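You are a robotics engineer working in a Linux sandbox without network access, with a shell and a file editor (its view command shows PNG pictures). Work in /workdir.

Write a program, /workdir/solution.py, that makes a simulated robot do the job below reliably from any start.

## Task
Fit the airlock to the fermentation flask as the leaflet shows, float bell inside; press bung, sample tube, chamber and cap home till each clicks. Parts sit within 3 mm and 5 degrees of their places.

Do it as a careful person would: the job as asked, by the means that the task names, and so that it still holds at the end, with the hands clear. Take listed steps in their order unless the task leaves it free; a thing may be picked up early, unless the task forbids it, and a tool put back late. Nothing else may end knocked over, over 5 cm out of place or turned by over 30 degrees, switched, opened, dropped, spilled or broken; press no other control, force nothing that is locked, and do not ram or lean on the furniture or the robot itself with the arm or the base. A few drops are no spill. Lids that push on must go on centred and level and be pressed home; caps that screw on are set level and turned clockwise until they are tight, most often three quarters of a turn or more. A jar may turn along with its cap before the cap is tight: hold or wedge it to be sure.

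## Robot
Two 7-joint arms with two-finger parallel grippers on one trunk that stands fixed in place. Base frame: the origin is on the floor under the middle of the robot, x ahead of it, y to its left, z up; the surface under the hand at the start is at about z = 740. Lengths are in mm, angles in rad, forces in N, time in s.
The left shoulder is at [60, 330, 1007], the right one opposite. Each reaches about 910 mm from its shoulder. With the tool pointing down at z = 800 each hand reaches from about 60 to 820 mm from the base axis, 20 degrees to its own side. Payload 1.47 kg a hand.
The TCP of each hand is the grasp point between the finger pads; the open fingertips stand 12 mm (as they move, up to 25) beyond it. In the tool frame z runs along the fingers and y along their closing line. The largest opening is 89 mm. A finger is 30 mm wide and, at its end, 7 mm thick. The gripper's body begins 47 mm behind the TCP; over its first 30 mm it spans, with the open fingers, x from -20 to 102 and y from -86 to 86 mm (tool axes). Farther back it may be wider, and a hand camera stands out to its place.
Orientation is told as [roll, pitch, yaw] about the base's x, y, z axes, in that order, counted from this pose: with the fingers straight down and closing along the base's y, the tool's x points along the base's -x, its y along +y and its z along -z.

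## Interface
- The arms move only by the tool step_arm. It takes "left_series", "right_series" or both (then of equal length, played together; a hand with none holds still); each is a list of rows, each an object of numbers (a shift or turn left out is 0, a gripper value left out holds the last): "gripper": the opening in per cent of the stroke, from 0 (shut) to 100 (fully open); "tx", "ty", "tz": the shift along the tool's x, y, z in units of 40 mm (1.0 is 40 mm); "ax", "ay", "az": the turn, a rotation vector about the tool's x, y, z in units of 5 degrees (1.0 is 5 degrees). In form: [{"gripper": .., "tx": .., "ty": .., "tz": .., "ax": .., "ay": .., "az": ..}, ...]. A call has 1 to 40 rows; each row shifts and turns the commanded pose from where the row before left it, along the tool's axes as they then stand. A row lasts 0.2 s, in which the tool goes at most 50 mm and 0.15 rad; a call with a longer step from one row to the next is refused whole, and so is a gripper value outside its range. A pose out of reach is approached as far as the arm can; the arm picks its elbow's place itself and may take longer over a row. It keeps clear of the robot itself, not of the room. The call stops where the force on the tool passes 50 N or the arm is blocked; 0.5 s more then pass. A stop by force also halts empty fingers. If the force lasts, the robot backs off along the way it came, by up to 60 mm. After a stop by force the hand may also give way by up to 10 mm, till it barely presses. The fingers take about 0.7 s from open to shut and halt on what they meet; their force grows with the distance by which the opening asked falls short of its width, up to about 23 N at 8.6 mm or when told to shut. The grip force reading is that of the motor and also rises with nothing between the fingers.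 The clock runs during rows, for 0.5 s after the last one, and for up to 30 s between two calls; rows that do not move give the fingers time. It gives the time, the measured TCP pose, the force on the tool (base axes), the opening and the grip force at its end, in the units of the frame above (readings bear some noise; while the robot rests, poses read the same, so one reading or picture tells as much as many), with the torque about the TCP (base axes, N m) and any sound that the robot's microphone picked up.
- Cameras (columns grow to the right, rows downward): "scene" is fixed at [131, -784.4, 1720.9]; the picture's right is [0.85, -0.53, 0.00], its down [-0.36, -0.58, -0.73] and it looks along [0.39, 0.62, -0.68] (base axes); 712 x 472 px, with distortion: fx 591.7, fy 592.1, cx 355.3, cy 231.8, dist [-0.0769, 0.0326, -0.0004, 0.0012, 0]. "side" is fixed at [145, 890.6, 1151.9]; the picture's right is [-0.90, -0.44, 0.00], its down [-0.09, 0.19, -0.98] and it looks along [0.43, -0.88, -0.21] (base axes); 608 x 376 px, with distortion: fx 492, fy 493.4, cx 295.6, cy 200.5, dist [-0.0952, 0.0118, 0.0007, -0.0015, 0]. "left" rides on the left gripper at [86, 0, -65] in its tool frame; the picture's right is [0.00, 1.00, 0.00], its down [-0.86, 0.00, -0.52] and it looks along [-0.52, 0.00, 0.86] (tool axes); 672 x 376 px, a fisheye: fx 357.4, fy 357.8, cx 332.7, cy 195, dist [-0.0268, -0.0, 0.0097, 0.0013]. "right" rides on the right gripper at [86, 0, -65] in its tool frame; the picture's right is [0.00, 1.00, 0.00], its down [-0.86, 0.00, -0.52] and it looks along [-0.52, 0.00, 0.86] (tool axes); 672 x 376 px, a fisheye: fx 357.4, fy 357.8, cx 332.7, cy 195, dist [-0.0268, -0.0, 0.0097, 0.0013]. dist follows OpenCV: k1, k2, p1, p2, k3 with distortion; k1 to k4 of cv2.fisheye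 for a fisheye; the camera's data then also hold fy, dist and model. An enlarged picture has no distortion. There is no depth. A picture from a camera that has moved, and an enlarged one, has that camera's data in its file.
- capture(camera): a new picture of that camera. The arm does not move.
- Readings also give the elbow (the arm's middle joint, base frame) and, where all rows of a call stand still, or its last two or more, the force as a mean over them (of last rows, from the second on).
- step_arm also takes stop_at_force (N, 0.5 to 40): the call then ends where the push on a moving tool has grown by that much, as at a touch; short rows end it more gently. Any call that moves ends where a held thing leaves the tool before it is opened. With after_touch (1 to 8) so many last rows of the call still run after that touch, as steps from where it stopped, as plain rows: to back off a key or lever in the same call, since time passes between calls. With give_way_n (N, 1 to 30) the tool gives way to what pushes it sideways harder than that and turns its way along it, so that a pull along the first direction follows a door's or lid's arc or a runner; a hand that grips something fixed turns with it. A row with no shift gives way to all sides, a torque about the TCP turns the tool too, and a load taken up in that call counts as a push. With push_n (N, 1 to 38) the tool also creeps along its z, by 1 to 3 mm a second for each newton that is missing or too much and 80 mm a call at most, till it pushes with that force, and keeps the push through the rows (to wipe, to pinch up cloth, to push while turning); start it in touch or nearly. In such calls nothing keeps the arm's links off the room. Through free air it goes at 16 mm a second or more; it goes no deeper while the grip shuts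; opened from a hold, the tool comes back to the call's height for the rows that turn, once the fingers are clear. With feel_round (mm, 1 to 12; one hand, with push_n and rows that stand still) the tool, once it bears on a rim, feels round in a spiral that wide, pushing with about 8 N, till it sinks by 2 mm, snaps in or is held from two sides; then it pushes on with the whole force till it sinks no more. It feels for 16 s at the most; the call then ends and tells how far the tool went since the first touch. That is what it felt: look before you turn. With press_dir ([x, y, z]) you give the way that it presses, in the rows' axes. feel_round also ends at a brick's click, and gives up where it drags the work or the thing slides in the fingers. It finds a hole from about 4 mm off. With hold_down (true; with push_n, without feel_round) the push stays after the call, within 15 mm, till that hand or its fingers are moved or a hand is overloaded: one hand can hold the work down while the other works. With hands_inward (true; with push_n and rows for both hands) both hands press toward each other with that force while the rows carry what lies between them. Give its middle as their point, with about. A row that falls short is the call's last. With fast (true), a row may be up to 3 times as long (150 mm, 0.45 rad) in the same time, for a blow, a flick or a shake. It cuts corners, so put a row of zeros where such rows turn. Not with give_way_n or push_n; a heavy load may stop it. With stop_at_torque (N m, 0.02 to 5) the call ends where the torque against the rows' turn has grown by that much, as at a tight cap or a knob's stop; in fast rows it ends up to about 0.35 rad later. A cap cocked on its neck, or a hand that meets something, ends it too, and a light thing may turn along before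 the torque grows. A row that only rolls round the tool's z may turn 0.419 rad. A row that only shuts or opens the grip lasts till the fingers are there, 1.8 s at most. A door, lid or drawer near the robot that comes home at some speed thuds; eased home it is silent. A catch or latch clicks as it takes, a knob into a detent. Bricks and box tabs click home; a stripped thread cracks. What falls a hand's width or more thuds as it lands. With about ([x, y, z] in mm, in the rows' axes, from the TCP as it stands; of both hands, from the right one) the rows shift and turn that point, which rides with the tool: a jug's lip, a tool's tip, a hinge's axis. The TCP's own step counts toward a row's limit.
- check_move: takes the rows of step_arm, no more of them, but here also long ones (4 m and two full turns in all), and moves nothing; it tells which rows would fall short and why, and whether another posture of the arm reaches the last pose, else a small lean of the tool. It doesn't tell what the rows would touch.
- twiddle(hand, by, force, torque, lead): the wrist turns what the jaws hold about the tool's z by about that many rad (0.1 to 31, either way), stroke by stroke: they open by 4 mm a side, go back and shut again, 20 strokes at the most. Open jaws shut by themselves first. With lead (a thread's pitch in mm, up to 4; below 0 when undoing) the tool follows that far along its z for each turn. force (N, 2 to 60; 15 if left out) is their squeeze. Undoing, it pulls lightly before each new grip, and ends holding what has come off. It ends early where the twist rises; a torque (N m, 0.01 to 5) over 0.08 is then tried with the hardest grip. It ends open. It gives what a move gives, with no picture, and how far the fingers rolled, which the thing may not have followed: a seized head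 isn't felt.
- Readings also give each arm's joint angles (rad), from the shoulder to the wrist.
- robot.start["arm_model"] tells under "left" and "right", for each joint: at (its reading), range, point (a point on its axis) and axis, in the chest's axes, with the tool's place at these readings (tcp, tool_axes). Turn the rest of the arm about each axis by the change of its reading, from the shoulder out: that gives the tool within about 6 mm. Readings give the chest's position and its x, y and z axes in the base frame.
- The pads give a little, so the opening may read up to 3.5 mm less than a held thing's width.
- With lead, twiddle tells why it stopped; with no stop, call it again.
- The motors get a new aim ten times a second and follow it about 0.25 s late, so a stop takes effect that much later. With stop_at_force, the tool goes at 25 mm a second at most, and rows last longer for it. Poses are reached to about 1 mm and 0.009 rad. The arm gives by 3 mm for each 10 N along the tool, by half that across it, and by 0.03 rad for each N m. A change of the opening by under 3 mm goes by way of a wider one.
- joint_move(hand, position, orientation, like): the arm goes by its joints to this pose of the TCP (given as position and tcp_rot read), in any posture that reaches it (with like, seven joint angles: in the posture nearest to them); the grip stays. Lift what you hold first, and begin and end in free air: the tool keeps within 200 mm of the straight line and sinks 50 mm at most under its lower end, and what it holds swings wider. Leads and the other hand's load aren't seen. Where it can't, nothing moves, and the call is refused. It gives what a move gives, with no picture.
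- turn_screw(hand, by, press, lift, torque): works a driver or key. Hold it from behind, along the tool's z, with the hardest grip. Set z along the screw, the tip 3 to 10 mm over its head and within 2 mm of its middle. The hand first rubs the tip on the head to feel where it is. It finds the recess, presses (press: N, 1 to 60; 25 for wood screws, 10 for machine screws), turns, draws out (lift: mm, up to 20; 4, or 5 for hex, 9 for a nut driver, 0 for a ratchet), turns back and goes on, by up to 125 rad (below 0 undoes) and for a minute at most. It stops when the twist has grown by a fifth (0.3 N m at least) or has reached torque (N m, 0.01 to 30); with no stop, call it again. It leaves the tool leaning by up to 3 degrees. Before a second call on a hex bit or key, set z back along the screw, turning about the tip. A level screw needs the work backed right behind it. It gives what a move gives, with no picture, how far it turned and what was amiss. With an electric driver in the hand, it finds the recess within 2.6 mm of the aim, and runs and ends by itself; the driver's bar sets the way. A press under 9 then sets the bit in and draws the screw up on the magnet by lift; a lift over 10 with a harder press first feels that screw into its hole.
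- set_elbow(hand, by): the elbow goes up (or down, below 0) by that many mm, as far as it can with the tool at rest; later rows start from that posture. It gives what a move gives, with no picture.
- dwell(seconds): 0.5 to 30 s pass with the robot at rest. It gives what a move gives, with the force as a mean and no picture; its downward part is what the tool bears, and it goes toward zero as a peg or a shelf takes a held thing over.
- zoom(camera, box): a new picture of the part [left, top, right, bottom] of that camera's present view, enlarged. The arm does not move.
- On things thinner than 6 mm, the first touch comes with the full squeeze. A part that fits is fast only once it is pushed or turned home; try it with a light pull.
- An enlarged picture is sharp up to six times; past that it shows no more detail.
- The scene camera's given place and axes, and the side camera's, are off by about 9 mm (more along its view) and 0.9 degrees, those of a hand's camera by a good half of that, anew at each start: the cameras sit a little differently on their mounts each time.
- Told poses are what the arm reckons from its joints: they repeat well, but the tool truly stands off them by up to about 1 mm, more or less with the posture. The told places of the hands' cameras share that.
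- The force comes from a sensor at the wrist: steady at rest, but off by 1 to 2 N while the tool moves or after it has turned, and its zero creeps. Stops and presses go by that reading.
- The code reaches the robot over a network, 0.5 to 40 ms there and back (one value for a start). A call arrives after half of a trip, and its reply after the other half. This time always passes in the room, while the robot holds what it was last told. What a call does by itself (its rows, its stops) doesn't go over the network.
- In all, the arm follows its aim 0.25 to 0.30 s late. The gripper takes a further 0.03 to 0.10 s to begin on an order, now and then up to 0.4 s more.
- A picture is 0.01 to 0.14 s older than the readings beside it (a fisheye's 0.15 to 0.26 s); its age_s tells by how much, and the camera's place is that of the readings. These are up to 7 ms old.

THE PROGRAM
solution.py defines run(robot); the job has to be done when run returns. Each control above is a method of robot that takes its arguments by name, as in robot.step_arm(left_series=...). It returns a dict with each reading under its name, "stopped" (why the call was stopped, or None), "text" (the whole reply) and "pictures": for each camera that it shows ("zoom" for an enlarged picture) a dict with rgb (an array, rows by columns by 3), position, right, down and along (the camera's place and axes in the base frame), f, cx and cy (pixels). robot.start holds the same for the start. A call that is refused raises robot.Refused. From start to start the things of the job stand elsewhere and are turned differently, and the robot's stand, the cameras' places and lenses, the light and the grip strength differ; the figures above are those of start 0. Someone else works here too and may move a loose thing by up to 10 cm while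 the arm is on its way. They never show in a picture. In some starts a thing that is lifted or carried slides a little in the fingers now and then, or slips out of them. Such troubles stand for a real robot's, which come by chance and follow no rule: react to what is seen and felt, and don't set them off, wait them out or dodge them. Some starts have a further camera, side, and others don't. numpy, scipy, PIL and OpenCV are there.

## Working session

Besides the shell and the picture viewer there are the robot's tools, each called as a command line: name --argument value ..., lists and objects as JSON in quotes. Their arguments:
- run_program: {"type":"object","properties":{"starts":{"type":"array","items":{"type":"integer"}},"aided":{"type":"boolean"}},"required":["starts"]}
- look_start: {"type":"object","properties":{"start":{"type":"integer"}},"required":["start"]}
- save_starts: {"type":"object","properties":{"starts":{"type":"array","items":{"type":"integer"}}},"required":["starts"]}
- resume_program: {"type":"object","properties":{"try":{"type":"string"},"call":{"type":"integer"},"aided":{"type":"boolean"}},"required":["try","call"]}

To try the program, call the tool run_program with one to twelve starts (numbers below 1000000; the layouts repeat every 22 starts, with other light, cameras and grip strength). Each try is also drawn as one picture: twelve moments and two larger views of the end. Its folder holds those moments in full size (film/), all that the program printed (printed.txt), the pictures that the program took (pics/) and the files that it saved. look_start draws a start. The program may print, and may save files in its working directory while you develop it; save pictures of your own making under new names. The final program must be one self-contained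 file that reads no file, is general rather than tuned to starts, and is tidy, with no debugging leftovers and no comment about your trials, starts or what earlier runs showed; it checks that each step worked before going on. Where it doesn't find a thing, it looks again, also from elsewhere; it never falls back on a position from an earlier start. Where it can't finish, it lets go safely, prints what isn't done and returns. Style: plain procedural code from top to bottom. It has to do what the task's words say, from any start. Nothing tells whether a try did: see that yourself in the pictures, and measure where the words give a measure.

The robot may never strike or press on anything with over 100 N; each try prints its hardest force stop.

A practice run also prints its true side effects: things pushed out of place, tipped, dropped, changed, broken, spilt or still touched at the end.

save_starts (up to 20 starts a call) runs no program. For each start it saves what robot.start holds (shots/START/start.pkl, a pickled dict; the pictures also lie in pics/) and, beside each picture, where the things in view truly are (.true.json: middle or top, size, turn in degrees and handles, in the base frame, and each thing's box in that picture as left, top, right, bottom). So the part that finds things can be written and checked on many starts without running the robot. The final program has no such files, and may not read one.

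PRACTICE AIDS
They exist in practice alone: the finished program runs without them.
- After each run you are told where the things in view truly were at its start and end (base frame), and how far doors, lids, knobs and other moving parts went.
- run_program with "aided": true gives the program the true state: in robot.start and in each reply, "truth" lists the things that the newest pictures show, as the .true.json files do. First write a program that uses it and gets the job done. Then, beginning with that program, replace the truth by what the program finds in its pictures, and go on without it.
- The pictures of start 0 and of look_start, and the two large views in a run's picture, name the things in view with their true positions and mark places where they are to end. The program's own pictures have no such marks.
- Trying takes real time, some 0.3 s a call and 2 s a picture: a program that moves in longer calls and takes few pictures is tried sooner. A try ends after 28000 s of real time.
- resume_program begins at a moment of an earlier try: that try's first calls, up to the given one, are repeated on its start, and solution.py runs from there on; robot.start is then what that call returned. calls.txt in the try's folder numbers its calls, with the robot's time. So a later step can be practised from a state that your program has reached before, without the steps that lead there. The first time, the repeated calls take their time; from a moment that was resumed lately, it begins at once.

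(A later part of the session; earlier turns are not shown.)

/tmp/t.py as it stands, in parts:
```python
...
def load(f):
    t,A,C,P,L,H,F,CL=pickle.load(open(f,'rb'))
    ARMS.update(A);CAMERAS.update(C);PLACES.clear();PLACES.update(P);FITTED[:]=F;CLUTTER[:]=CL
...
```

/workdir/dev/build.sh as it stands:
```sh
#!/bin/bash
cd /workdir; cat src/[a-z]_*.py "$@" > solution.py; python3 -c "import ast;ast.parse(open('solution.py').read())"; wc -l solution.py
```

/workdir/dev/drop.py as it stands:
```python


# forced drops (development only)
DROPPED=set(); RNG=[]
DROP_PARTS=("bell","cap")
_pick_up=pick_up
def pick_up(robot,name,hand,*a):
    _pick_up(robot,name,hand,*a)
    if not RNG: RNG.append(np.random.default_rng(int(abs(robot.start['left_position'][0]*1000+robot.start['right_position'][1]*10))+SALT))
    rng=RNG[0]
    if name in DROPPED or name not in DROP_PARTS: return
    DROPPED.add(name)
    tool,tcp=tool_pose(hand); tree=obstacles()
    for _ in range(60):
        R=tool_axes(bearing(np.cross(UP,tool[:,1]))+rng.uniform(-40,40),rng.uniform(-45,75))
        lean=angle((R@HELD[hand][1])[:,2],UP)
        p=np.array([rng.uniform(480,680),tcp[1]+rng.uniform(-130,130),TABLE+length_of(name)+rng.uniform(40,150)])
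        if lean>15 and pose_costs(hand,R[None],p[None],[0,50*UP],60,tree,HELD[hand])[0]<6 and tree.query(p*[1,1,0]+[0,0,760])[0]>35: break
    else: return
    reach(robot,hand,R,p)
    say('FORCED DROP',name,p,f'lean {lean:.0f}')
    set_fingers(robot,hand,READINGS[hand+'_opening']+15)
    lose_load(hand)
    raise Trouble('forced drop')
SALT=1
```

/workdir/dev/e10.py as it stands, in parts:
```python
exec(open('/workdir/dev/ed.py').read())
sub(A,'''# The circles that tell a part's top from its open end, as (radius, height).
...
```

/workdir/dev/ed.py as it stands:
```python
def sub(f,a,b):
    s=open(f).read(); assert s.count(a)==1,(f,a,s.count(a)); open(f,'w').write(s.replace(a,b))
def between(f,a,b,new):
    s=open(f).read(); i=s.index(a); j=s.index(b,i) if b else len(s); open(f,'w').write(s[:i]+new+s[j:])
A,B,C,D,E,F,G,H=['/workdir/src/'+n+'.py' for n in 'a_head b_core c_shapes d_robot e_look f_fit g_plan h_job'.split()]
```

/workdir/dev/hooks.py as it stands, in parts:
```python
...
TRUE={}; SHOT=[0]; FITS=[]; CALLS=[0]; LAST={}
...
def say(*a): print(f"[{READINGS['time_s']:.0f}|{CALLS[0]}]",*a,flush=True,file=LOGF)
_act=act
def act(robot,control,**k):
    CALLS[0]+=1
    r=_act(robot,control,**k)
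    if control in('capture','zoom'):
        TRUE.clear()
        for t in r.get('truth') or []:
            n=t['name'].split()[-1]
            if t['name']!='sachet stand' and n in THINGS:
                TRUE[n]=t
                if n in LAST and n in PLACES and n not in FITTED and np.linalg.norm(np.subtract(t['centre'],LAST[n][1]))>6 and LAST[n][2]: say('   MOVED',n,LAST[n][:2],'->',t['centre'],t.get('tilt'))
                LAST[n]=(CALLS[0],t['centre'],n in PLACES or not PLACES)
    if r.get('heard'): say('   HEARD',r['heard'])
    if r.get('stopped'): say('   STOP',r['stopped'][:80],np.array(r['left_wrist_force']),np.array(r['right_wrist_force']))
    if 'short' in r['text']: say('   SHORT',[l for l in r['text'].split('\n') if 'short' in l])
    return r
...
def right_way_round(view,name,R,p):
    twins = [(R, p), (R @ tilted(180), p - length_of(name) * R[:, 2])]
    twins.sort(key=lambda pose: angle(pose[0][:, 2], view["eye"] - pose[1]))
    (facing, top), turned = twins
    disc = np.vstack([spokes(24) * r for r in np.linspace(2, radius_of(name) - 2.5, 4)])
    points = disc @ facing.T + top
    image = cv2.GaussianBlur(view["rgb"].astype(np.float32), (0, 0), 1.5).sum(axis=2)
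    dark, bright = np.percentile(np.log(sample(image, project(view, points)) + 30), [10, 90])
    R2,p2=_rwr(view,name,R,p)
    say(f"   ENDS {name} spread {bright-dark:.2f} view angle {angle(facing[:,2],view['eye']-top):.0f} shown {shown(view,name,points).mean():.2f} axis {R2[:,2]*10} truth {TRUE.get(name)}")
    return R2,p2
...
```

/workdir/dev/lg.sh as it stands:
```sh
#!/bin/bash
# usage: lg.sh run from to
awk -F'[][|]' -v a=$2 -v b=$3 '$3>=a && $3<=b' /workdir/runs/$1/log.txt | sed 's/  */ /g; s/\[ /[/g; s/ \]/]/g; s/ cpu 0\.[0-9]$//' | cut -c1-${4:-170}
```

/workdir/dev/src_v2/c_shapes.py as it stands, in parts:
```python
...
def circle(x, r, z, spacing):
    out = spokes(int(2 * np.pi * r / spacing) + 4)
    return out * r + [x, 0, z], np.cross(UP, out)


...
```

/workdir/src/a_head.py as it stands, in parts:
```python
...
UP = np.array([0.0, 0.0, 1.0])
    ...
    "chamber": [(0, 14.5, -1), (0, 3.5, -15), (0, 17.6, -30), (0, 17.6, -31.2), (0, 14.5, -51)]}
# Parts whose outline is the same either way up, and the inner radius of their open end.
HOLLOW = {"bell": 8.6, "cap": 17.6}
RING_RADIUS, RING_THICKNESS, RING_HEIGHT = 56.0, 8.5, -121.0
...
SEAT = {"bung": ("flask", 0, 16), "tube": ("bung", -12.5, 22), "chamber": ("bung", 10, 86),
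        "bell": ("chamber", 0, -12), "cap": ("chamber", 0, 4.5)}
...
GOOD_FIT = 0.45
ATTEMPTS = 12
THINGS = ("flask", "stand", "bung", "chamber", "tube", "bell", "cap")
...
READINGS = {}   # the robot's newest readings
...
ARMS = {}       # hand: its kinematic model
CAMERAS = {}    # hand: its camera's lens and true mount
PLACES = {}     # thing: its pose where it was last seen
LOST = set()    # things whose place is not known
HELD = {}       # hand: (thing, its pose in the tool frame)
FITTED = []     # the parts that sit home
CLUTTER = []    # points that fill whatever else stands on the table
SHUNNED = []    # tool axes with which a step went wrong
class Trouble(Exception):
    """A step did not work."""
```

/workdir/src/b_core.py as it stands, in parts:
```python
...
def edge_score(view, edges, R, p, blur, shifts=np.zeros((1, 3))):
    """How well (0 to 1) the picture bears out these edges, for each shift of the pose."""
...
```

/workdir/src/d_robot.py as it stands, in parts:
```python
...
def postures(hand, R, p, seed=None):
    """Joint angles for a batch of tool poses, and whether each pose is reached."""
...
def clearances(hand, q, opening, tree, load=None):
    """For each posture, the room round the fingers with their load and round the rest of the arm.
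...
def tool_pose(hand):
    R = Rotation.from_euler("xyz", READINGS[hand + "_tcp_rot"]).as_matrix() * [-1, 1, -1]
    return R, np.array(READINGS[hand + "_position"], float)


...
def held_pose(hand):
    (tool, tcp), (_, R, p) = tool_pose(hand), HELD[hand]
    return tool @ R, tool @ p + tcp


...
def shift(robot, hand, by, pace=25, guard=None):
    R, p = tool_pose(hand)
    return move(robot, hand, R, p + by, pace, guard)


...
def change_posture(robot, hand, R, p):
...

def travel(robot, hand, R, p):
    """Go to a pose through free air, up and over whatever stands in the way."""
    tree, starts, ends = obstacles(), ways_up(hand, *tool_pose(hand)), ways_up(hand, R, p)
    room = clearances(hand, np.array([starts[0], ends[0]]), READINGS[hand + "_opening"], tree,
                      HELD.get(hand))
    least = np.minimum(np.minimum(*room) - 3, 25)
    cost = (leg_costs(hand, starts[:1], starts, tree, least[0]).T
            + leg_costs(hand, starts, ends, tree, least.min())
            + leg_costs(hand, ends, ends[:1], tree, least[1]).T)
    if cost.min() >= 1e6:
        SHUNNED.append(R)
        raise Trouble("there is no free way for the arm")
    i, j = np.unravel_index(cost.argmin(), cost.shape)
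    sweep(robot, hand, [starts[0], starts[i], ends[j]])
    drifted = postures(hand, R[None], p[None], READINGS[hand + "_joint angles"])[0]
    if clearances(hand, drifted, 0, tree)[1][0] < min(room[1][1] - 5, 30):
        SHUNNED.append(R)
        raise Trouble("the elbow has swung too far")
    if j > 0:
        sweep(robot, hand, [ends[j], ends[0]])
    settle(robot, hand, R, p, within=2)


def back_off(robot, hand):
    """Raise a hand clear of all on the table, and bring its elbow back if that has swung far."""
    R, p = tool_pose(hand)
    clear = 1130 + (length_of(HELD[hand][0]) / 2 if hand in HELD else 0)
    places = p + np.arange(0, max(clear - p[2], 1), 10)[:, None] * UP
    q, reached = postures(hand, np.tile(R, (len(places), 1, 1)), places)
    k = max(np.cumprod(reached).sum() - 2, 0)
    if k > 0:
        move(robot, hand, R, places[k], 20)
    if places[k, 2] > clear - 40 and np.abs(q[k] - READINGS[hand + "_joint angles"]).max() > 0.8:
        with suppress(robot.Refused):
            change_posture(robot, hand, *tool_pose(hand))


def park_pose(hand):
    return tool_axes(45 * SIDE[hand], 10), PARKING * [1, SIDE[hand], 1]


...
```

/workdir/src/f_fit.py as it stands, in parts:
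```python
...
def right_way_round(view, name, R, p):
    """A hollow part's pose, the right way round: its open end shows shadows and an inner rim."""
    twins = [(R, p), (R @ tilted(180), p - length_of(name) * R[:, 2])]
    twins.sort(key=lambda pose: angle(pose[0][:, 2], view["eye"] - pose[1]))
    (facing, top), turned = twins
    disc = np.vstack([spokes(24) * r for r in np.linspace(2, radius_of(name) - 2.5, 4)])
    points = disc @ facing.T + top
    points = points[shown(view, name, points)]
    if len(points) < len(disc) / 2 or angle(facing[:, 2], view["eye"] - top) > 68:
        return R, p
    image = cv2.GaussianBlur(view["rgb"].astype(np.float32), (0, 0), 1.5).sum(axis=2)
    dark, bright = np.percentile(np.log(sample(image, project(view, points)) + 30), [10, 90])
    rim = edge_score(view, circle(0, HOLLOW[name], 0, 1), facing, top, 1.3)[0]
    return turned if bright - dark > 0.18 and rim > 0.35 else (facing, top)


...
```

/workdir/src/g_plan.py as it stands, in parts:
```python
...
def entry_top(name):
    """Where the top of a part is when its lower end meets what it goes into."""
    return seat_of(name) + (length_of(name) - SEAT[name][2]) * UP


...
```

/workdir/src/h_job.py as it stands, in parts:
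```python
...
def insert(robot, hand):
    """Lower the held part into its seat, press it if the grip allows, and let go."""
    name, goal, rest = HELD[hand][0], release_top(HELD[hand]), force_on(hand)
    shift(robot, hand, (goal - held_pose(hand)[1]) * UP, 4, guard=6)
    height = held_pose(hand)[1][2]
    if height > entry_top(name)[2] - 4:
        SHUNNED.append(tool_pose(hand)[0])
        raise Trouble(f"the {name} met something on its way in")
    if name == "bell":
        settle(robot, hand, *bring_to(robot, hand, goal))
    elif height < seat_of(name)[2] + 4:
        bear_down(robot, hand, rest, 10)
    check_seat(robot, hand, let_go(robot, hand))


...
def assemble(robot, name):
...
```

View /workdir/dev/m.png

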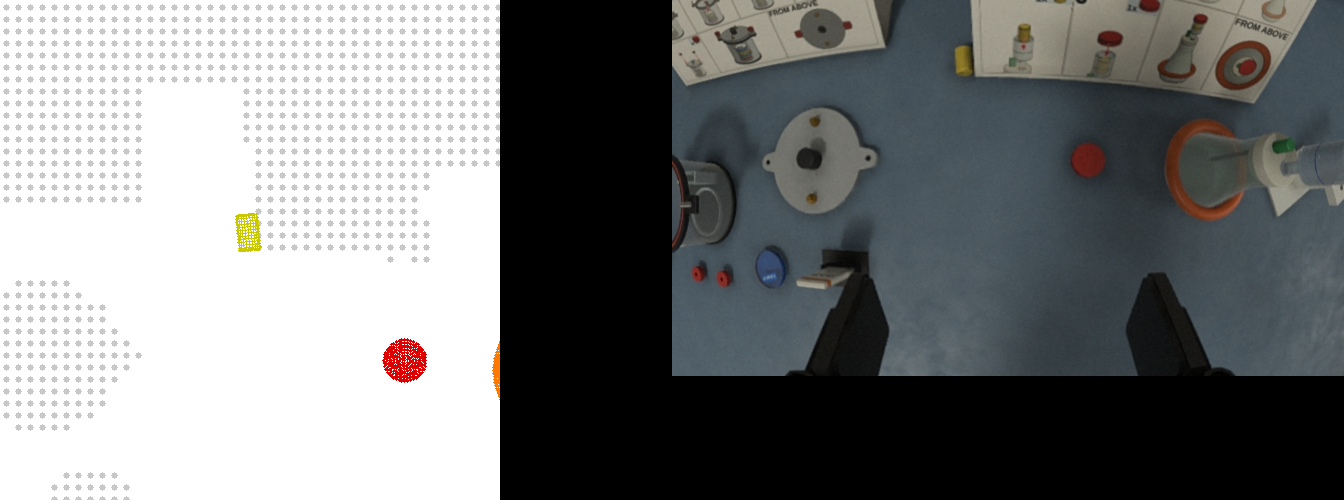

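```bash
cd /workdir && python3 - <<'E'
exec(open('dev/ed.py').read())
sub(D,"""    drifted = postures(hand, R[None], p[None], READINGS[hand + "_joint angles"])[0]
    if clearances(hand, drifted, 0, tree)[1][0] < min(room[1][1] - 5, 30):
        SHUNNED.append(R)
        raise Trouble("the elbow has swung too far")
""","""    if arm_room(hand, R, p, tree) < min(room[1][1] - 5, 30):
        act(robot, "set_elbow", hand=hand, by=200)
        if arm_room(hand, R, p, tree) < min(room[1][1] - 10, 15):
            SHUNNED.append(R)
            raise Trouble("the elbow has swung too far")
""")
sub(D,"def travel(robot",'''def arm_room(hand, R, p, tree):
    """The room round the arm if it goes to a pose with its elbow as that now stands."""
    q = postures(hand, R[None], p[None], READINGS[hand + "_joint angles"])[0]
    return clearances(hand, q, 0, tree)[1][0]


def travel(robot''')
sub(D,"""        with suppress(robot.Refused):
            change_posture(robot, hand, *tool_pose(hand))
""","""        for pose in (tool_pose(hand), park_pose(hand)):
            with suppress(robot.Refused):
                return change_posture(robot, hand, *pose)
""")
sub(A,"ATTEMPTS = 12","ATTEMPTS = 20")
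s=open('dev/hooks.py').read()
s=s.replace("    if r.get('heard')","    if control in('set_elbow','joint_move'): say('   ',control,k['hand'],np.array(r[k['hand']+'_joint angles']))\n    if r.get('heard')",1)
s=s.replace("    r=_act(robot,control,**k)\n","    try: r=_act(robot,control,**k)\n    except robot.Refused as e:\n        CALLS[0]-=1; say('   REFUSED',control,e); raise\n",1)
open('dev/hooks.py','w').write(s)
E
ls dev; cat runs/024_start9/calls.txt | sed -n 150,172p | tr '\n' ';'
```

```text
ba.pkl
ba.py
build.sh
cal.py
cases
col.py
drop.py
e1.py
e10.py
e2.py
e3.py
e4.py
e5.py
e6.py
e7.py
e8.py
e9.py
ed.py
fd.pkl
fing.py
fing2.py
hooks.py
lg.sh
lib0.py
m.png
m2.png
m_bell.png
m_bung.png
m_cap.png
m_chamber.png
m_tube.png
mont.py
ov.py
raw.py
refit.py
refit2.py
rep.py
rnd.py
rz.py
src_v1
src_v2
st.py
summ.py
sv0.pkl
sv1.pkl
sv10.pkl
sv13.pkl
sv2.pkl
sv3.pkl
sv4.pkl
sv7.pkl
sv8.pkl
sv9.pkl
t.py
150 195.2 s step_arm;151 198.0 s step_arm;152 198.0 s zoom;153 202.3 s step_arm;154 203.3 s step_arm;155 206.7 s step_arm;156 208.6 s joint_move;157 216.2 s step_arm;158 217.2 s step_arm;159 221.4 s step_arm;160 221.5 s capture;161 221.6 s zoom;162 221.9 s zoom;163 226.3 s step_arm;164 233.4 s step_arm;165 235.6 s step_arm;166 236.6 s step_arm;167 236.6 s zoom;168 239.2 s step_arm;169 247.2 s step_arm;170 248.2 s step_arm;171 253.1 s step_arm;172 255.4 s step_arm;
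```

```bash
cd /workdir && cat > dev/resume.py <<'E'

# resume from a saved state (development only)
def load_robot(start):
    READINGS.update(start)
    t,arms,cams,places,lost,held,fitted,clutter=pickle.load(open(STATE,'rb'))
    ARMS.update(arms); CAMERAS.update(cams); PLACES.update(places); LOST.update(lost); HELD.update(held); FITTED[:]=fitted; CLUTTER[:]=clutter
    say('resumed',t,start['time_s'],LOST,FITTED)
def _run(robot):
    load_robot(robot.start)
    try:
        for name in list(SEAT)[len(FITTED):][:UPTO]: assemble(robot,name)
    except (Trouble,robot.Refused) as e: print('Not done',e)
E
cat > dev/res.sh <<'E'
#!/bin/bash
# res.sh run call [parts]
cd /workdir; f=$(ls /workdir/runs/$1/state$(printf %03d $2).pkl) || exit 1
echo "STATE='$f'; UPTO=${3:-1}" > /tmp/res_state.py; dev/build.sh dev/hooks.py dev/resume.py /tmp/res_state.py
E
chmod +x dev/res.sh; dev/res.sh 024_start9 156
```

```text
1738 solution.py
```

resume_program --try "024_start9" --call 156 --aided true

```text
start 9: the program ran to its end; ended at 448 s after 128 calls; force stops 0; side effects: none; picture: runs/027_start9/film.png
truly, at the start (base frame, mm): fermentation flask middle [705.0, -40.0, 822.0], turned 64.0 degrees; float bell middle [565.0, 257.0, 757.0], turned -127.0 degrees; silicone bung middle [510.0, -7.0, 756.0], turned -142.0 degrees; sample tube middle [683.0, -214.0, 825.0], turned -63.0 degrees; airlock chamber middle [715.0, -276.0, 909.0], turned -63.0 degrees; airlock cap middle [716.0, 115.0, 746.0], turned 13.0 degrees
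truly, at the end (base frame, mm): fermentation flask middle [706.0, -40.0, 822.0], turned 64.0 degrees; float bell middle [697.0, -45.0, 978.0], turned -57.0 degrees; silicone bung middle [706.0, -40.0, 905.0], turned -149.0 degrees; sample tube middle [716.0, -33.0, 871.0], turned -4.0 degrees; airlock chamber middle [697.0, -45.0, 955.0], turned -43.0 degrees; airlock cap middle [716.0, 115.0, 746.0], turned 13.0 degrees; tube stand middle [699.0, -245.0, 807.0], turned -63.0 degrees; airlock leaflet middle [920.0, 42.0, 873.0], turned -92.0 degrees
bell: the elbow has swung too far
RESULT ['bung', 'tube', 'chamber', 'bell']
```

```bash
cd /workdir && dev/lg.sh 027_start9 0 130 210 | grep -v "top \[\|rest\|fit[0-9]" | head -60
```

```text
[209|0] resumed 208.6 208.6 {'bell'} ['bung', 'tube', 'chamber']
[216|1] SWEEP right from [0.9 0.7 -0.1 1.2 -1.3 0.5 1.5] to [-0.7 -0.4 -0. 2. -0. 1.4 0.] is [-0. -0.5 -0.5 2. -0.3 1.5 0.3] aim [340. -590. 1150.] miss [-0.6 0.9 0.7] 0
[236|10] ENDS bell spread 0.10 view angle 46 shown 1.00 axis [-10. -1. 0.] truth {'name': 'float bell', 'centre': [843.0, 270.0, 750.0], 'size': [21.0, 21.0, 35.0], 'yaw': 92.0, 'tilt': 89, 'foot_top_z': [736.0
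[236|10] plan_grasp ['bell'] ->
[246|12] SWEEP right from [1. 1. -0.1 1.2 -1.7 0.8 2.1] to [-0.7 -0.4 -0. 2. -0. 1.4 0.] is [-0. -0.5 -0.5 2. -0.3 1.4 0.3] aim [340. -590. 1150.] miss [0.1 -2.1 -4.6] 0
[253|15] set_elbow left [0.7 0.4 -0.6 2.1 -0.1 -0.4 0.3]
[253|15] TROUBLE in push_clear the elbow has swung too far
[257|17] joint_move left [0.1 0.1 -0.1 1.9 -0.8 0. 0.8]
[257|17] plan_grasp ['bell'] ->
[261|19] SWEEP left from [0.1 0.1 -0. 1.9 -0.8 0. 0.8] to [0.4 0.4 -0.3 2.1 0.3 -0.4 -0.1] is [0.8 0.5 -0.9 2.1 -0.5 -0.4 0.8] aim [724.9 258.4 977.4] miss [0.1 -0.7 0.2] 0
[262|20] set_elbow left [0.8 0.5 -0.8 2.1 -0.3 -0.4 0.6]
[264|21] SWEEP left from [0.4 0.4 -0.3 2.1 0.3 -0.4 -0.1] to [0.3 0.9 -0.2 1.8 0.1 -0.5 0.1] is [0.5 1. -0.6 1.8 -0.2 -0.6 0.7] aim [794.5 250.9 827.4] miss [0.5 -0.6 -0.1] 0
[268|22] tcp [795.4 250.2 764.3] miss [0.9 -0.7 1.9] F [-0.2 0. 1.7] q [0.5 1.2 -0.6 1.7 -0.1 -0.6 0.6]
[272|24] tcp [825.2 267.5 765.1] miss [-0.2 -0.3 0.4] F [-1. -0.7 0.8] q [0.4 1.2 -0.5 1.5 -0.2 -0.5 0.7]
[274|25] push_clear ['bell'] ->
[281|27] SWEEP left from [0.1 0.4 -0.1 1.6 -0.4 0.1 0.4] to [-0.1 0.7 0. 1. 0.4 1.1 -0.9] is [-0.3 0.7 0.5 1. -0. 1.1 -0.7] aim [794.5 295.3 1070.] miss [0.3 0.4 0.8] 0
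[281|28] MOVED bell (10, [843.0, 270.0, 750.0]) -> [858.0, 285.0, 750.0] 90
[287|32] ENDS bell spread 0.07 view angle 60 shown 1.00 axis [-10. 0.2 -0.] truth {'name': 'float bell', 'centre': [858.0, 285.0, 750.0], 'size': [21.0, 21.0, 35.0], 'yaw': 89.0, 'tilt': 90, 'foot_top_z': [736.
[287|32] plan_grasp ['bell'] -> left az -1 tilt 41 lean -50 reach 27 open 30
[295|34] SWEEP left from [0.6 0.6 -0.1 1.8 -1.6 1.2 2.3] to [-0.2 0.4 0. 1.5 0.8 0.9 -1.3] is [-0.7 0.5 0.6 1.5 0.5 0.7 -1.2] aim [757.3 364.1 1062.9] miss [0.1 0. 0.7] 0
[303|38] tcp [823.3 291.8 791.2] miss [-0. 0. -0.1] F [-0.2 0. 0.4] q [-0.1 0.9 0.2 1.5 0.3 0. -0.2]
[305|40] tcp [839.5 289.1 772.1] miss [0.5 -1. -0.3] F [0.3 -0.3 0.4] q [-0.1 1. 0.2 1.4 0.3 0. -0.2]
[306|42] tcp [838.4 288.7 772.4] miss [-0.4 0.8 0.6] F [0. 0. -0.2] q [-0.1 1. 0.2 1.4 0.3 0. -0.2]
[313|48] pick_up ['bell', 'left'] -> cpu 1.0
[319|49] SWEEP left from [-0. 0.9 0.1 1.4 0.4 0.1 -0.3] to [0.2 0.3 0. 1.9 0.7 1.3 -2.2] is [-0.7 0.5 1.1 1.9 0.3 1.1 -1.9] aim [499. 76.2 935.2] miss [-0.2 -0.4 -1.1] 0
[321|50] SWEEP left from [0.2 0.3 0. 1.9 0.7 1.3 -2.2] to [0.2 0.5 0. 1.9 0.8 1.1 -2.3] is [-0.6 0.7 0.9 2. 0.2 0.9 -1.9] aim [499. 76.2 825.2] miss [0. 0.5 -1.6] 0
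[324|51] STOP stopped in row 13 (left hand): the force on the tool changed by as much as was a [0.2 -0.2 0.7] [0. 0. 0.5]
[327|53] lay_down ['left'] ->
[333|55] joint_move left [0.2 0.2 0. 1.5 0.7 1.7 -1.9]
[343|61] ENDS bell spread 0.12 view angle 46 shown 1.00 axis [4.9 8.7 0.1] truth {'name': 'float bell', 'centre': [490.0, 61.0, 750.0], 'size': [21.0, 21.0, 35.0], 'yaw': -33.0, 'tilt': 89, 'foot_top_z': [736.0
[343|61] plan_grasp ['bell'] -> left az -119 tilt 49 lean -40 reach 24 open 39 cpu 1.6
[360|67] tcp [510.2 96.5 783.9] miss [-0.4 -0.3 -0.3] F [0.1 0.1 -0.5] q [0. 0.6 0.1 1.9 0.8 1.1 -2.4]
[361|69] tcp [501.5 81.2 767.7] miss [0.3 0.9 -0.4] F [0.2 -0.1 0.1] q [0.1 0.7 0.2 1.9 0.8 1.1 -2.4]
[362|71] tcp [502. 80.5 768.9] miss [0.3 -0.2 0.5] F [-0.3 0.1 -0.2] q [0.1 0.7 0.2 1.9 0.8 1.1 -2.4]
[370|78] pick_up ['bell', 'left'] -> cpu 1.2
[384|83] lay_down ['left'] ->
[394|89] ENDS bell spread 0.02 view angle 1 shown 1.00 axis [-0. -0. 10.] truth {'name': 'float bell', 'centre': [490.0, 59.0, 757.0], 'size': [21.0, 21.0, 35.0], 'yaw': -38.0, 'tilt': 0, 'foot_top_z': [740.0, 
[394|89] plan_grasp ['bell'] -> right az 77 tilt 20 lean 20 reach 10 open 39 cpu 1.9
[402|91] SWEEP left from [0.9 0.1 -0. 2.1 -0.7 1. 1.9] to [-0.7 -0.4 -0. 2. -0. 1.4 0.] is [-0. -0.5 -0.5 2. -0.3 1.5 0.3] aim [340. 590. 1150.] miss [-0.6 -0.1 -0.4] 0
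[414|97] tcp [489.9 51.5 817.4] miss [1. 0.1 0.3] F [-0.1 -0.3 -0.3] q [0.6 0.4 0.1 2.1 0.4 0.4 -1.]
[416|99] tcp [490.3 59.4 793.5] miss [-0.5 -0.2 0.] F [0. 0.3 0.3] q [0.6 0.5 0.1 2. 0.5 0.4 -1.]
[418|101] tcp [491.3 59.8 793.6] miss [0. 0.2 0.3] F [-0.2 -0.1 -0.4] q [0.6 0.5 0.1 2. 0.5 0.4 -1.1]
[424|106] pick_up ['bell', 'right'] -> cpu 1.3
[438|119] line_up ['right'] -> cpu 1.2
[448|128] insert ['right'] ->
[448|128] assemble ['bell'] -> cpu 14.8
[448|128] END ['bung', 'tube', 'chamber', 'bell'] cpu 15
```

```bash
cd /workdir && grep -H "FORCED DROP cap\|left the tool" runs/024_start{1,2,5}/log.txt | cut -c1-120; for s in 1 2 5; do ls runs/024_start$s/state* | sed 's/.*state//; s/.pkl//' | tr '\n' ' '; echo; done; grep -c . runs/024_start1/calls.txt
```

```text
runs/024_start1/log.txt:[405|282] FORCED DROP cap [ 552.5 -178.8  874.1] lean 33
runs/024_start2/log.txt:[369|254] FORCED DROP cap [632.7 -81.6 892.3] lean 72
runs/024_start5/log.txt:[346|246]    STOP stopped in row 17 (left hand): the held thing left the tool; the commanded pos
runs/024_start5/log.txt:[571|392]    STOP stopped in row 14 (left hand): the held thing left the tool; the commanded pos
runs/024_start5/log.txt:[571|392] TROUBLE in line_up stopped in row 14 (left hand): the held thing left the tool; the co
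031 033 077 112 142 162 194 223 263 286 321 336 347 362 374 385 396 410 421 434 
029 031 040 077 108 141 161 187 235 256 291 305 316 326 340 355 366 377 387 402 
030 032 073 103 139 161 188 231 248 288 301 314 324 336 338 351 354 360 374 
455
```

```bash
cd /workdir && python3 - <<'E'
s=open('dev/resume.py').read()
s=s.replace("""    t,arms,cams,places,lost,held,fitted,clutter=pickle.load(open(STATE,'rb'))
""","""    t,arms,cams,places,lost,held,fitted,clutter=min((pickle.load(open(f,'rb')) for f in STATES),key=lambda s:abs(s[0]-start['time_s']))
    assert abs(t-start['time_s'])<0.5
""")
open('dev/resume.py','w').write(s)
open('dev/res.sh','w').write('''#!/bin/bash
# res.sh parts run:call ...
cd /workdir; n=$1; shift; echo "UPTO=$n; STATES=[" > /tmp/res_state.py
for a in "$@"; do f=$(ls /workdir/runs/${a%:*}/state$(printf %03d ${a#*:}).pkl) || exit 1; echo "'$f'," >> /tmp/res_state.py
python3 - $f ${a%:*} <<'X'
import pickle,sys
t=pickle.load(open(sys.argv[1],'rb'))[0]
print(sys.argv[2],[l.strip() for l in open(f'/workdir/runs/{sys.argv[2]}/calls.txt') if abs(float(l.split()[1])-t)<0.06])
X
done; echo "]" >> /tmp/res_state.py; dev/build.sh dev/hooks.py dev/resume.py /tmp/res_state.py
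''')
E
dev/res.sh 1 024_start1:286 024_start2:256 024_start5:248
```

```text
024_start1 ['286 416.0 s joint_move']
024_start2 ['256 372.7 s step_arm']
024_start5 ['248 351.3 s joint_move']
1743 solution.py
```

resume_program --try "024_start1" --call 286 --aided true

```text
start 1: the program ran to its end; ended at 540 s after 74 calls; force stops 0; side effects: none; picture: runs/028_start1/film.png
truly, at the start (base frame, mm): fermentation flask middle [712.0, 152.0, 822.0], turned 119.0 degrees; float bell middle [777.0, 324.0, 757.0], turned 44.0 degrees; silicone bung middle [528.0, 127.0, 756.0], turned 102.0 degrees; sample tube middle [603.0, -24.0, 825.0], turned -83.0 degrees; airlock chamber middle [611.0, -93.0, 909.0], turned -83.0 degrees; airlock cap middle [814.0, -198.0, 746.0], turned -171.0 degrees
truly, at the end (base frame, mm): fermentation flask middle [712.0, 152.0, 822.0], turned 119.0 degrees; float bell middle [709.0, 160.0, 978.0], turned -176.0 degrees; silicone bung middle [712.0, 152.0, 905.0], turned 107.0 degrees; sample tube middle [715.0, 140.0, 871.0], turned -41.0 degrees; airlock chamber middle [709.0, 161.0, 955.0], turned -45.0 degrees; airlock cap middle [709.0, 161.0, 1005.0], turned -28.0 degrees; tube stand middle [607.0, -58.0, 807.0], turned -83.0 degrees; airlock leaflet middle [1005.0, 183.0, 873.0], turned -104.0 degrees
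RESULT ['bung', 'tube', 'chamber', 'bell', 'cap']
```

resume_program --try "024_start2" --call 256 --aided true

```text
start 2: the program ran to its end; ended at 586 s after 117 calls; force stops 0; side effects: none; picture: runs/029_start2/film.png
truly, at the start (base frame, mm): fermentation flask middle [417.0, -159.0, 822.0], turned 13.0 degrees; float bell middle [637.0, 217.0, 757.0], turned 180.0 degrees; silicone bung middle [700.0, -38.0, 756.0], turned 82.0 degrees; sample tube middle [582.0, -200.0, 825.0], turned -52.0 degrees; airlock chamber middle [625.0, -255.0, 909.0], turned -52.0 degrees; airlock cap middle [730.0, -128.0, 746.0], turned 139.0 degrees; tube stand middle [603.0, -227.0, 807.0], turned -52.0 degrees
truly, at the end (base frame, mm): fermentation flask middle [417.0, -159.0, 822.0], turned 13.0 degrees; float bell middle [421.0, -149.0, 978.0], turned -121.0 degrees; silicone bung middle [417.0, -159.0, 905.0], turned 71.0 degrees; sample tube middle [413.0, -170.0, 871.0], turned -39.0 degrees; airlock chamber middle [421.0, -149.0, 955.0], turned -14.0 degrees; airlock cap middle [421.0, -149.0, 1005.0], turned 78.0 degrees; tube stand middle [603.0, -227.0, 807.0], turned -52.0 degrees; clamp nut middle [540.0, 615.0, 748.0], turned 0.0 degrees
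cap: the cap met something on its way in
RESULT ['bung', 'tube', 'chamber', 'bell', 'cap']
```

resume_program --try "024_start5" --call 248 --aided true

```text
start 5: the program ran to its end; ended at 470 s after 70 calls; force stops 0; side effects: none; picture: runs/030_start5/film.png
truly, at the start (base frame, mm): fermentation flask middle [624.0, 16.0, 822.0], turned 102.0 degrees; float bell middle [610.0, 299.0, 757.0], turned -113.0 degrees; silicone bung middle [748.0, 143.0, 756.0], turned 21.0 degrees; sample tube middle [659.0, -154.0, 825.0], turned -96.0 degrees; airlock chamber middle [652.0, -224.0, 909.0], turned -96.0 degrees; airlock cap middle [570.0, 219.0, 746.0], turned 144.0 degrees
truly, at the end (base frame, mm): fermentation flask middle [624.0, 16.0, 822.0], turned 102.0 degrees; float bell middle [632.0, 20.0, 978.0], turned -25.0 degrees; silicone bung middle [624.0, 16.0, 905.0], turned 26.0 degrees; sample tube middle [612.0, 10.0, 871.0], turned -9.0 degrees; airlock chamber middle [633.0, 20.0, 955.0], turned -75.0 degrees; airlock cap middle [633.0, 20.0, 1005.0], turned 33.0 degrees; tube stand middle [655.0, -189.0, 807.0], turned -96.0 degrees; airlock leaflet middle [913.0, 111.0, 873.0], turned -89.0 degrees; gas sachet middle [525.0, 480.0, 792.0], turned -90.0 degrees; culture dish middle [515.0, 610.0, 747.0], turned -75.0 degrees; clamp nut middle [490.0, 715.0, 748.0], turned 0.0 degrees
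RESULT ['bung', 'tube', 'chamber', 'bell', 'cap']
```

```bash
cd /workdir && dev/lg.sh 029_start2 0 130 150 | grep -v "rest\|SWEEP\|fit[0-9]* \(flask\|stand\)\|tcp \[" | tail -62
```

```text
[417|19] fit5 cap 0.99 n136 [605.9 -58.7 739.3] d[0.6 -0.8 0.5] tilt 179.9 err [-0.1 -0.7 -1.2] tilt 180
[419|21] fit6 cap 0.99 n120 [605.1 -57.9 739.1] d[-0.8 0.8 -0.3] tilt 179.9 err [-0.9 0.1 -1.4] tilt 180
[427|27] top [604.9 -58. 788.8] F [0.3 0. 0.1] 42.0
[427|28] fit7 cap 0.97 n111 [604.8 -58.2 789.] d[-0.1 -0.2 0.1] tilt 179.7 err [-0.2 -0.2 -0.5] tilt 180
[427|28] pick_up ['cap', 'right'] -> cpu 1.1
[439|31] top [580.9 24.1 761.8] F [-0.3 0.1 0.1] 42.0
[442|33] lay_down ['right'] ->
[449|37] fit8 cap 0.82 n250 [575.6 24.4 761.] d[3.6 -12.9 -0.] tilt 90.0 err [-1.1 0.7 -0.] tilt 90
[449|38] fit9 cap 0.83 n250 [575.7 24.2 761.] d[0.1 -0.2 -0.] tilt 89.9 err [-1. 0.5 -0.] tilt 90
[453|40] fit10 cap 0.93 n242 [576.8 24.4 760.9] d[1.1 0.2 -0.1] tilt 90.0 err [0.1 0.7 -0.1] tilt 90
[453|40] ENDS cap spread 0.19 view angle 46 shown 1.00 axis [2.6 -9.6 0.] truth {'name': 'airlock cap', 'centre': [575.0, 30.0, 761.0], 'size': [42.0,
[453|40] plan_grasp ['cap'] -> left az -75 tilt 20 lean 70 reach 25 open 60 cpu 1.5
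[472|48] fit12 cap 0.88 n239 [576.1 23.8 760.7] d[-0.7 -0.7 -0.3] tilt 90.0 err [-0.6 0. -0.3] tilt 90
[475|50] fit13 cap 0.89 n230 [576.5 24.4 761.1] d[0.4 0.4 0.6] tilt 89.8 err [-0.3 0.6 0.1] tilt 90
[477|52] fit14 cap 0.91 n188 [577. 25.2 760.7] d[0.5 0.8 -0.4] tilt 89.8 err [0.2 1.4 -0.4] tilt 90
[484|57] top [577.2 24.8 810.7] F [0.1 0. 0.] 41.3
[484|58] fit15 cap 0.86 n178 [577.2 23.8 812.1] d[-0. -1. 1.4] tilt 90.0 err [0.4 0. 0.1] tilt 90
[484|58] pick_up ['cap', 'left'] -> cpu 1.2
[492|61] fit16 cap 0.87 n190 [472.3 -96.7 1053.2] d[-0.4 -0.4 -0.4] tilt 6.1 err [-0.2 -0.2 -0.2] tilt 6
[492|62] fit17 chamber 0.79 n347 [420.4 -148.9 1006.4] d[0.8 0.4 -0.1] tilt 0.3 err [-0.8 0.1 -0.6] tilt 0
[494|63] top [473.5 -96.1 1054.2] F [-0.2 -0.2 0.5] 41.3
[494|64] fit18 cap 0.85 n191 [473.5 -96.1 1054.2] d[0. 0. 0.1] tilt 0.2 err [0.5 -0.1 -0.3] tilt 0
[494|65] fit19 chamber 0.74 n268 [419.7 -149.5 1005.4] d[-0.2 -0.2 0.] tilt 0.6 err [-1.6 -0.9 -1.6] tilt 0
[498|66] top [420.2 -149.7 1052.6] F [0.2 -0.1 -0.2] 41.3
[500|67] top [419. -149.8 1021.5] F [0.1 0.1 0.2] 41.3
[501|68] top [419. -149.7 1021.9] F [-0.1 -0.1 0.3] 41.3
[501|68] line_up ['left'] -> cpu 1.0
[502|69] STOP stopped in row 4 (left hand): the force on the tool changed by as much as was as [-0.1 0.7 0.3] [-0.3 0. 0.2]
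[502|69] top [419.8 -149.5 1018.9] F [-0.1 0.7 0.3] 41.3
[502|69] TROUBLE in insert the cap met something on its way in
[507|71] joint_move left [0.4 0.5 0.1 1.3 1.2 1.7 -1.9]
[518|74] top [555.4 57.8 761.4] F [-0.1 0.2 -0.1] 41.3
[521|76] lay_down ['left'] ->
[527|80] fit20 cap 0.86 n250 [554.2 56.5 761.] d[10.5 -5.9 -0.] tilt 90.0 err [-1.4 -0.3 -0.] tilt 90
[527|81] fit21 cap 0.88 n250 [554.5 56.5 761.] d[0.3 -0.1 -0.] tilt 90.0 err [-1.2 -0.3 -0.] tilt 90
[538|84] fit22 cap 0.93 n221 [555.2 58.8 760.9] d[0.8 2.4 -0.1] tilt 90.1 err [-0.4 2.1 -0.1] tilt 90
[538|84] ENDS cap spread 0.17 view angle 58 shown 1.00 axis [8.7 -5. -0.] truth {'name': 'airlock cap', 'centre': [550.0, 60.0, 761.0], 'size': [42.0,
[538|84] plan_grasp ['cap'] -> right az -30 tilt 41 lean 50 reach 25 open 60 cpu 1.2
[550|90] fit24 cap 0.91 n232 [553.9 57.5 760.8] d[-1.3 -1.3 -0.2] tilt 90.0 err [-1.7 0.7 -0.2] tilt 90
[553|92] fit25 cap 0.95 n213 [555. 57.4 761.1] d[1.2 -0.1 0.4] tilt 90.1 err [-0.6 0.6 0.1] tilt 90
[555|94] fit26 cap 0.98 n183 [554.5 56.9 761.4] d[-0.5 -0.5 0.3] tilt 90.3 err [-1.1 0.1 0.4] tilt 90
[562|99] top [554.9 57.6 811.4] F [-0.1 0.2 -0.2] 41.6
[562|100] fit27 cap 0.97 n169 [554.7 57.5 811.7] d[-0.2 -0. 0.3] tilt 89.4 err [0.1 -0.2 0.6] tilt 90
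[562|100] pick_up ['cap', 'right'] -> cpu 1.0
[572|103] top [404.3 -207.6 1053.2] F [-0.2 0. -0.1] 41.6
[572|104] fit28 cap 0.97 n169 [404.3 -207.4 1053.3] d[0. 0.1 0.] tilt 1.4 err [0.2 -0.6 -0.2] tilt 1
[572|105] fit29 chamber 0.75 n452 [420.4 -148.3 1004.9] d[0.9 1.3 -0.1] tilt 0.5 err [-0.7 0.2 -2.1] tilt 0
[573|106] top [404.5 -206.9 1053.5] F [0.1 0.1 0.] 41.6
[573|107] fit30 cap 0.99 n169 [404.5 -206.9 1053.5] d[-0. -0. 0.] tilt 0.2 err [-0.6 -0.9 -0.] tilt 1
[573|108] fit31 chamber 0.82 n388 [420.3 -149.2 1005.9] d[-0. -0.4 0.1] tilt 0.1 err [-0.8 -0.2 -1.1] tilt 0
[576|109] top [420.1 -149.3 1054.1] F [0.1 -0.2 -0.1] 41.6
[578|110] top [420.3 -149.3 1023.1] F [-0.1 0.3 0.4] 41.6
[578|110] line_up ['right'] -> cpu 1.1
[580|111] top [420.9 -149.5 1012.1] F [-0.3 0.3 3.9] 41.6
[581|112] top [421.1 -149.5 1012.1] F [-1.5 -0.3 6.] 41.6
[582|113] top [421.4 -149.6 1011.7] F [-1.9 0.3 8.7] 41.6
[583|114] HEARD snap
[583|114] top [420.7 -149.4 1010.8] F [-2.6 -0.2 9.6] 41.6
[586|117] fit32 cap 0.99 n183 [420.3 -149.4 1011.] d[0. -0.2 0.6] tilt 0.1 err [-0.7 -0.4 -0.5] tilt 0
[586|117] insert ['right'] ->
[586|117] assemble ['cap'] -> cpu 15.7
[586|117] END ['bung', 'tube', 'chamber', 'bell', 'cap'] cpu 16
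```

```bash
cd /workdir && python3 - <<'E'
exec(open('dev/ed.py').read())
sub(A,"""# Parts whose outline is the same either way up, and the inner radius of their open end.
HOLLOW = {"bell": 8.6, "cap": 17.6}""","""# Parts whose outline is the same either way up: their open end's inner radius and least contrast.
HOLLOW = {"bell": (8.6, 0.25), "cap": (17.6, 0.1)}""")
sub(F,"""    rim = edge_score(view, circle(0, HOLLOW[name], 0, 1), facing, top, 1.3)[0]
    return turned if bright - dark > 0.18 and rim > 0.35 else (facing, top)
""","""    radius, contrast = HOLLOW[name]
    rim = edge_score(view, circle(0, radius, 0, 1), facing, top, 1.3)[0]
    return turned if bright - dark > contrast and rim > 0.35 else (facing, top)
""")
sub(H,"""    shift(robot, hand, (goal - held_pose(hand)[1]) * UP, 4, guard=6)
    height = held_pose(hand)[1][2]
    if height > entry_top(name)[2] - 4:
        SHUNNED""","""    for _ in range(2):
        shift(robot, hand, (goal - held_pose(hand)[1]) * UP, 4, guard=6)
        height = held_pose(hand)[1][2]
        if height < entry_top(name)[2] - 4:
            break
    else:
        SHUNNED""")
s=open('dev/hooks.py').read()
s=s.replace("""spread {bright-dark:.2f} view""","""spread {bright-dark:.2f} rim {edge_score(view, circle(0, HOLLOW[name][0], 0, 1), facing, top, 1.3)[0]:.2f} view""").replace("truth {TRUE.get(name)}","truth {TRUE.get(name,{}).get('tilt')}")
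open('dev/hooks.py','w').write(s)
E
sed -i 's/^DROP_PARTS=.*/DROP_PARTS=("bung","tube","chamber","bell","cap")/; s/^SALT=.*/SALT=2/' dev/drop.py; dev/build.sh dev/hooks.py dev/drop.py
```

```text
1754 solution.py
```

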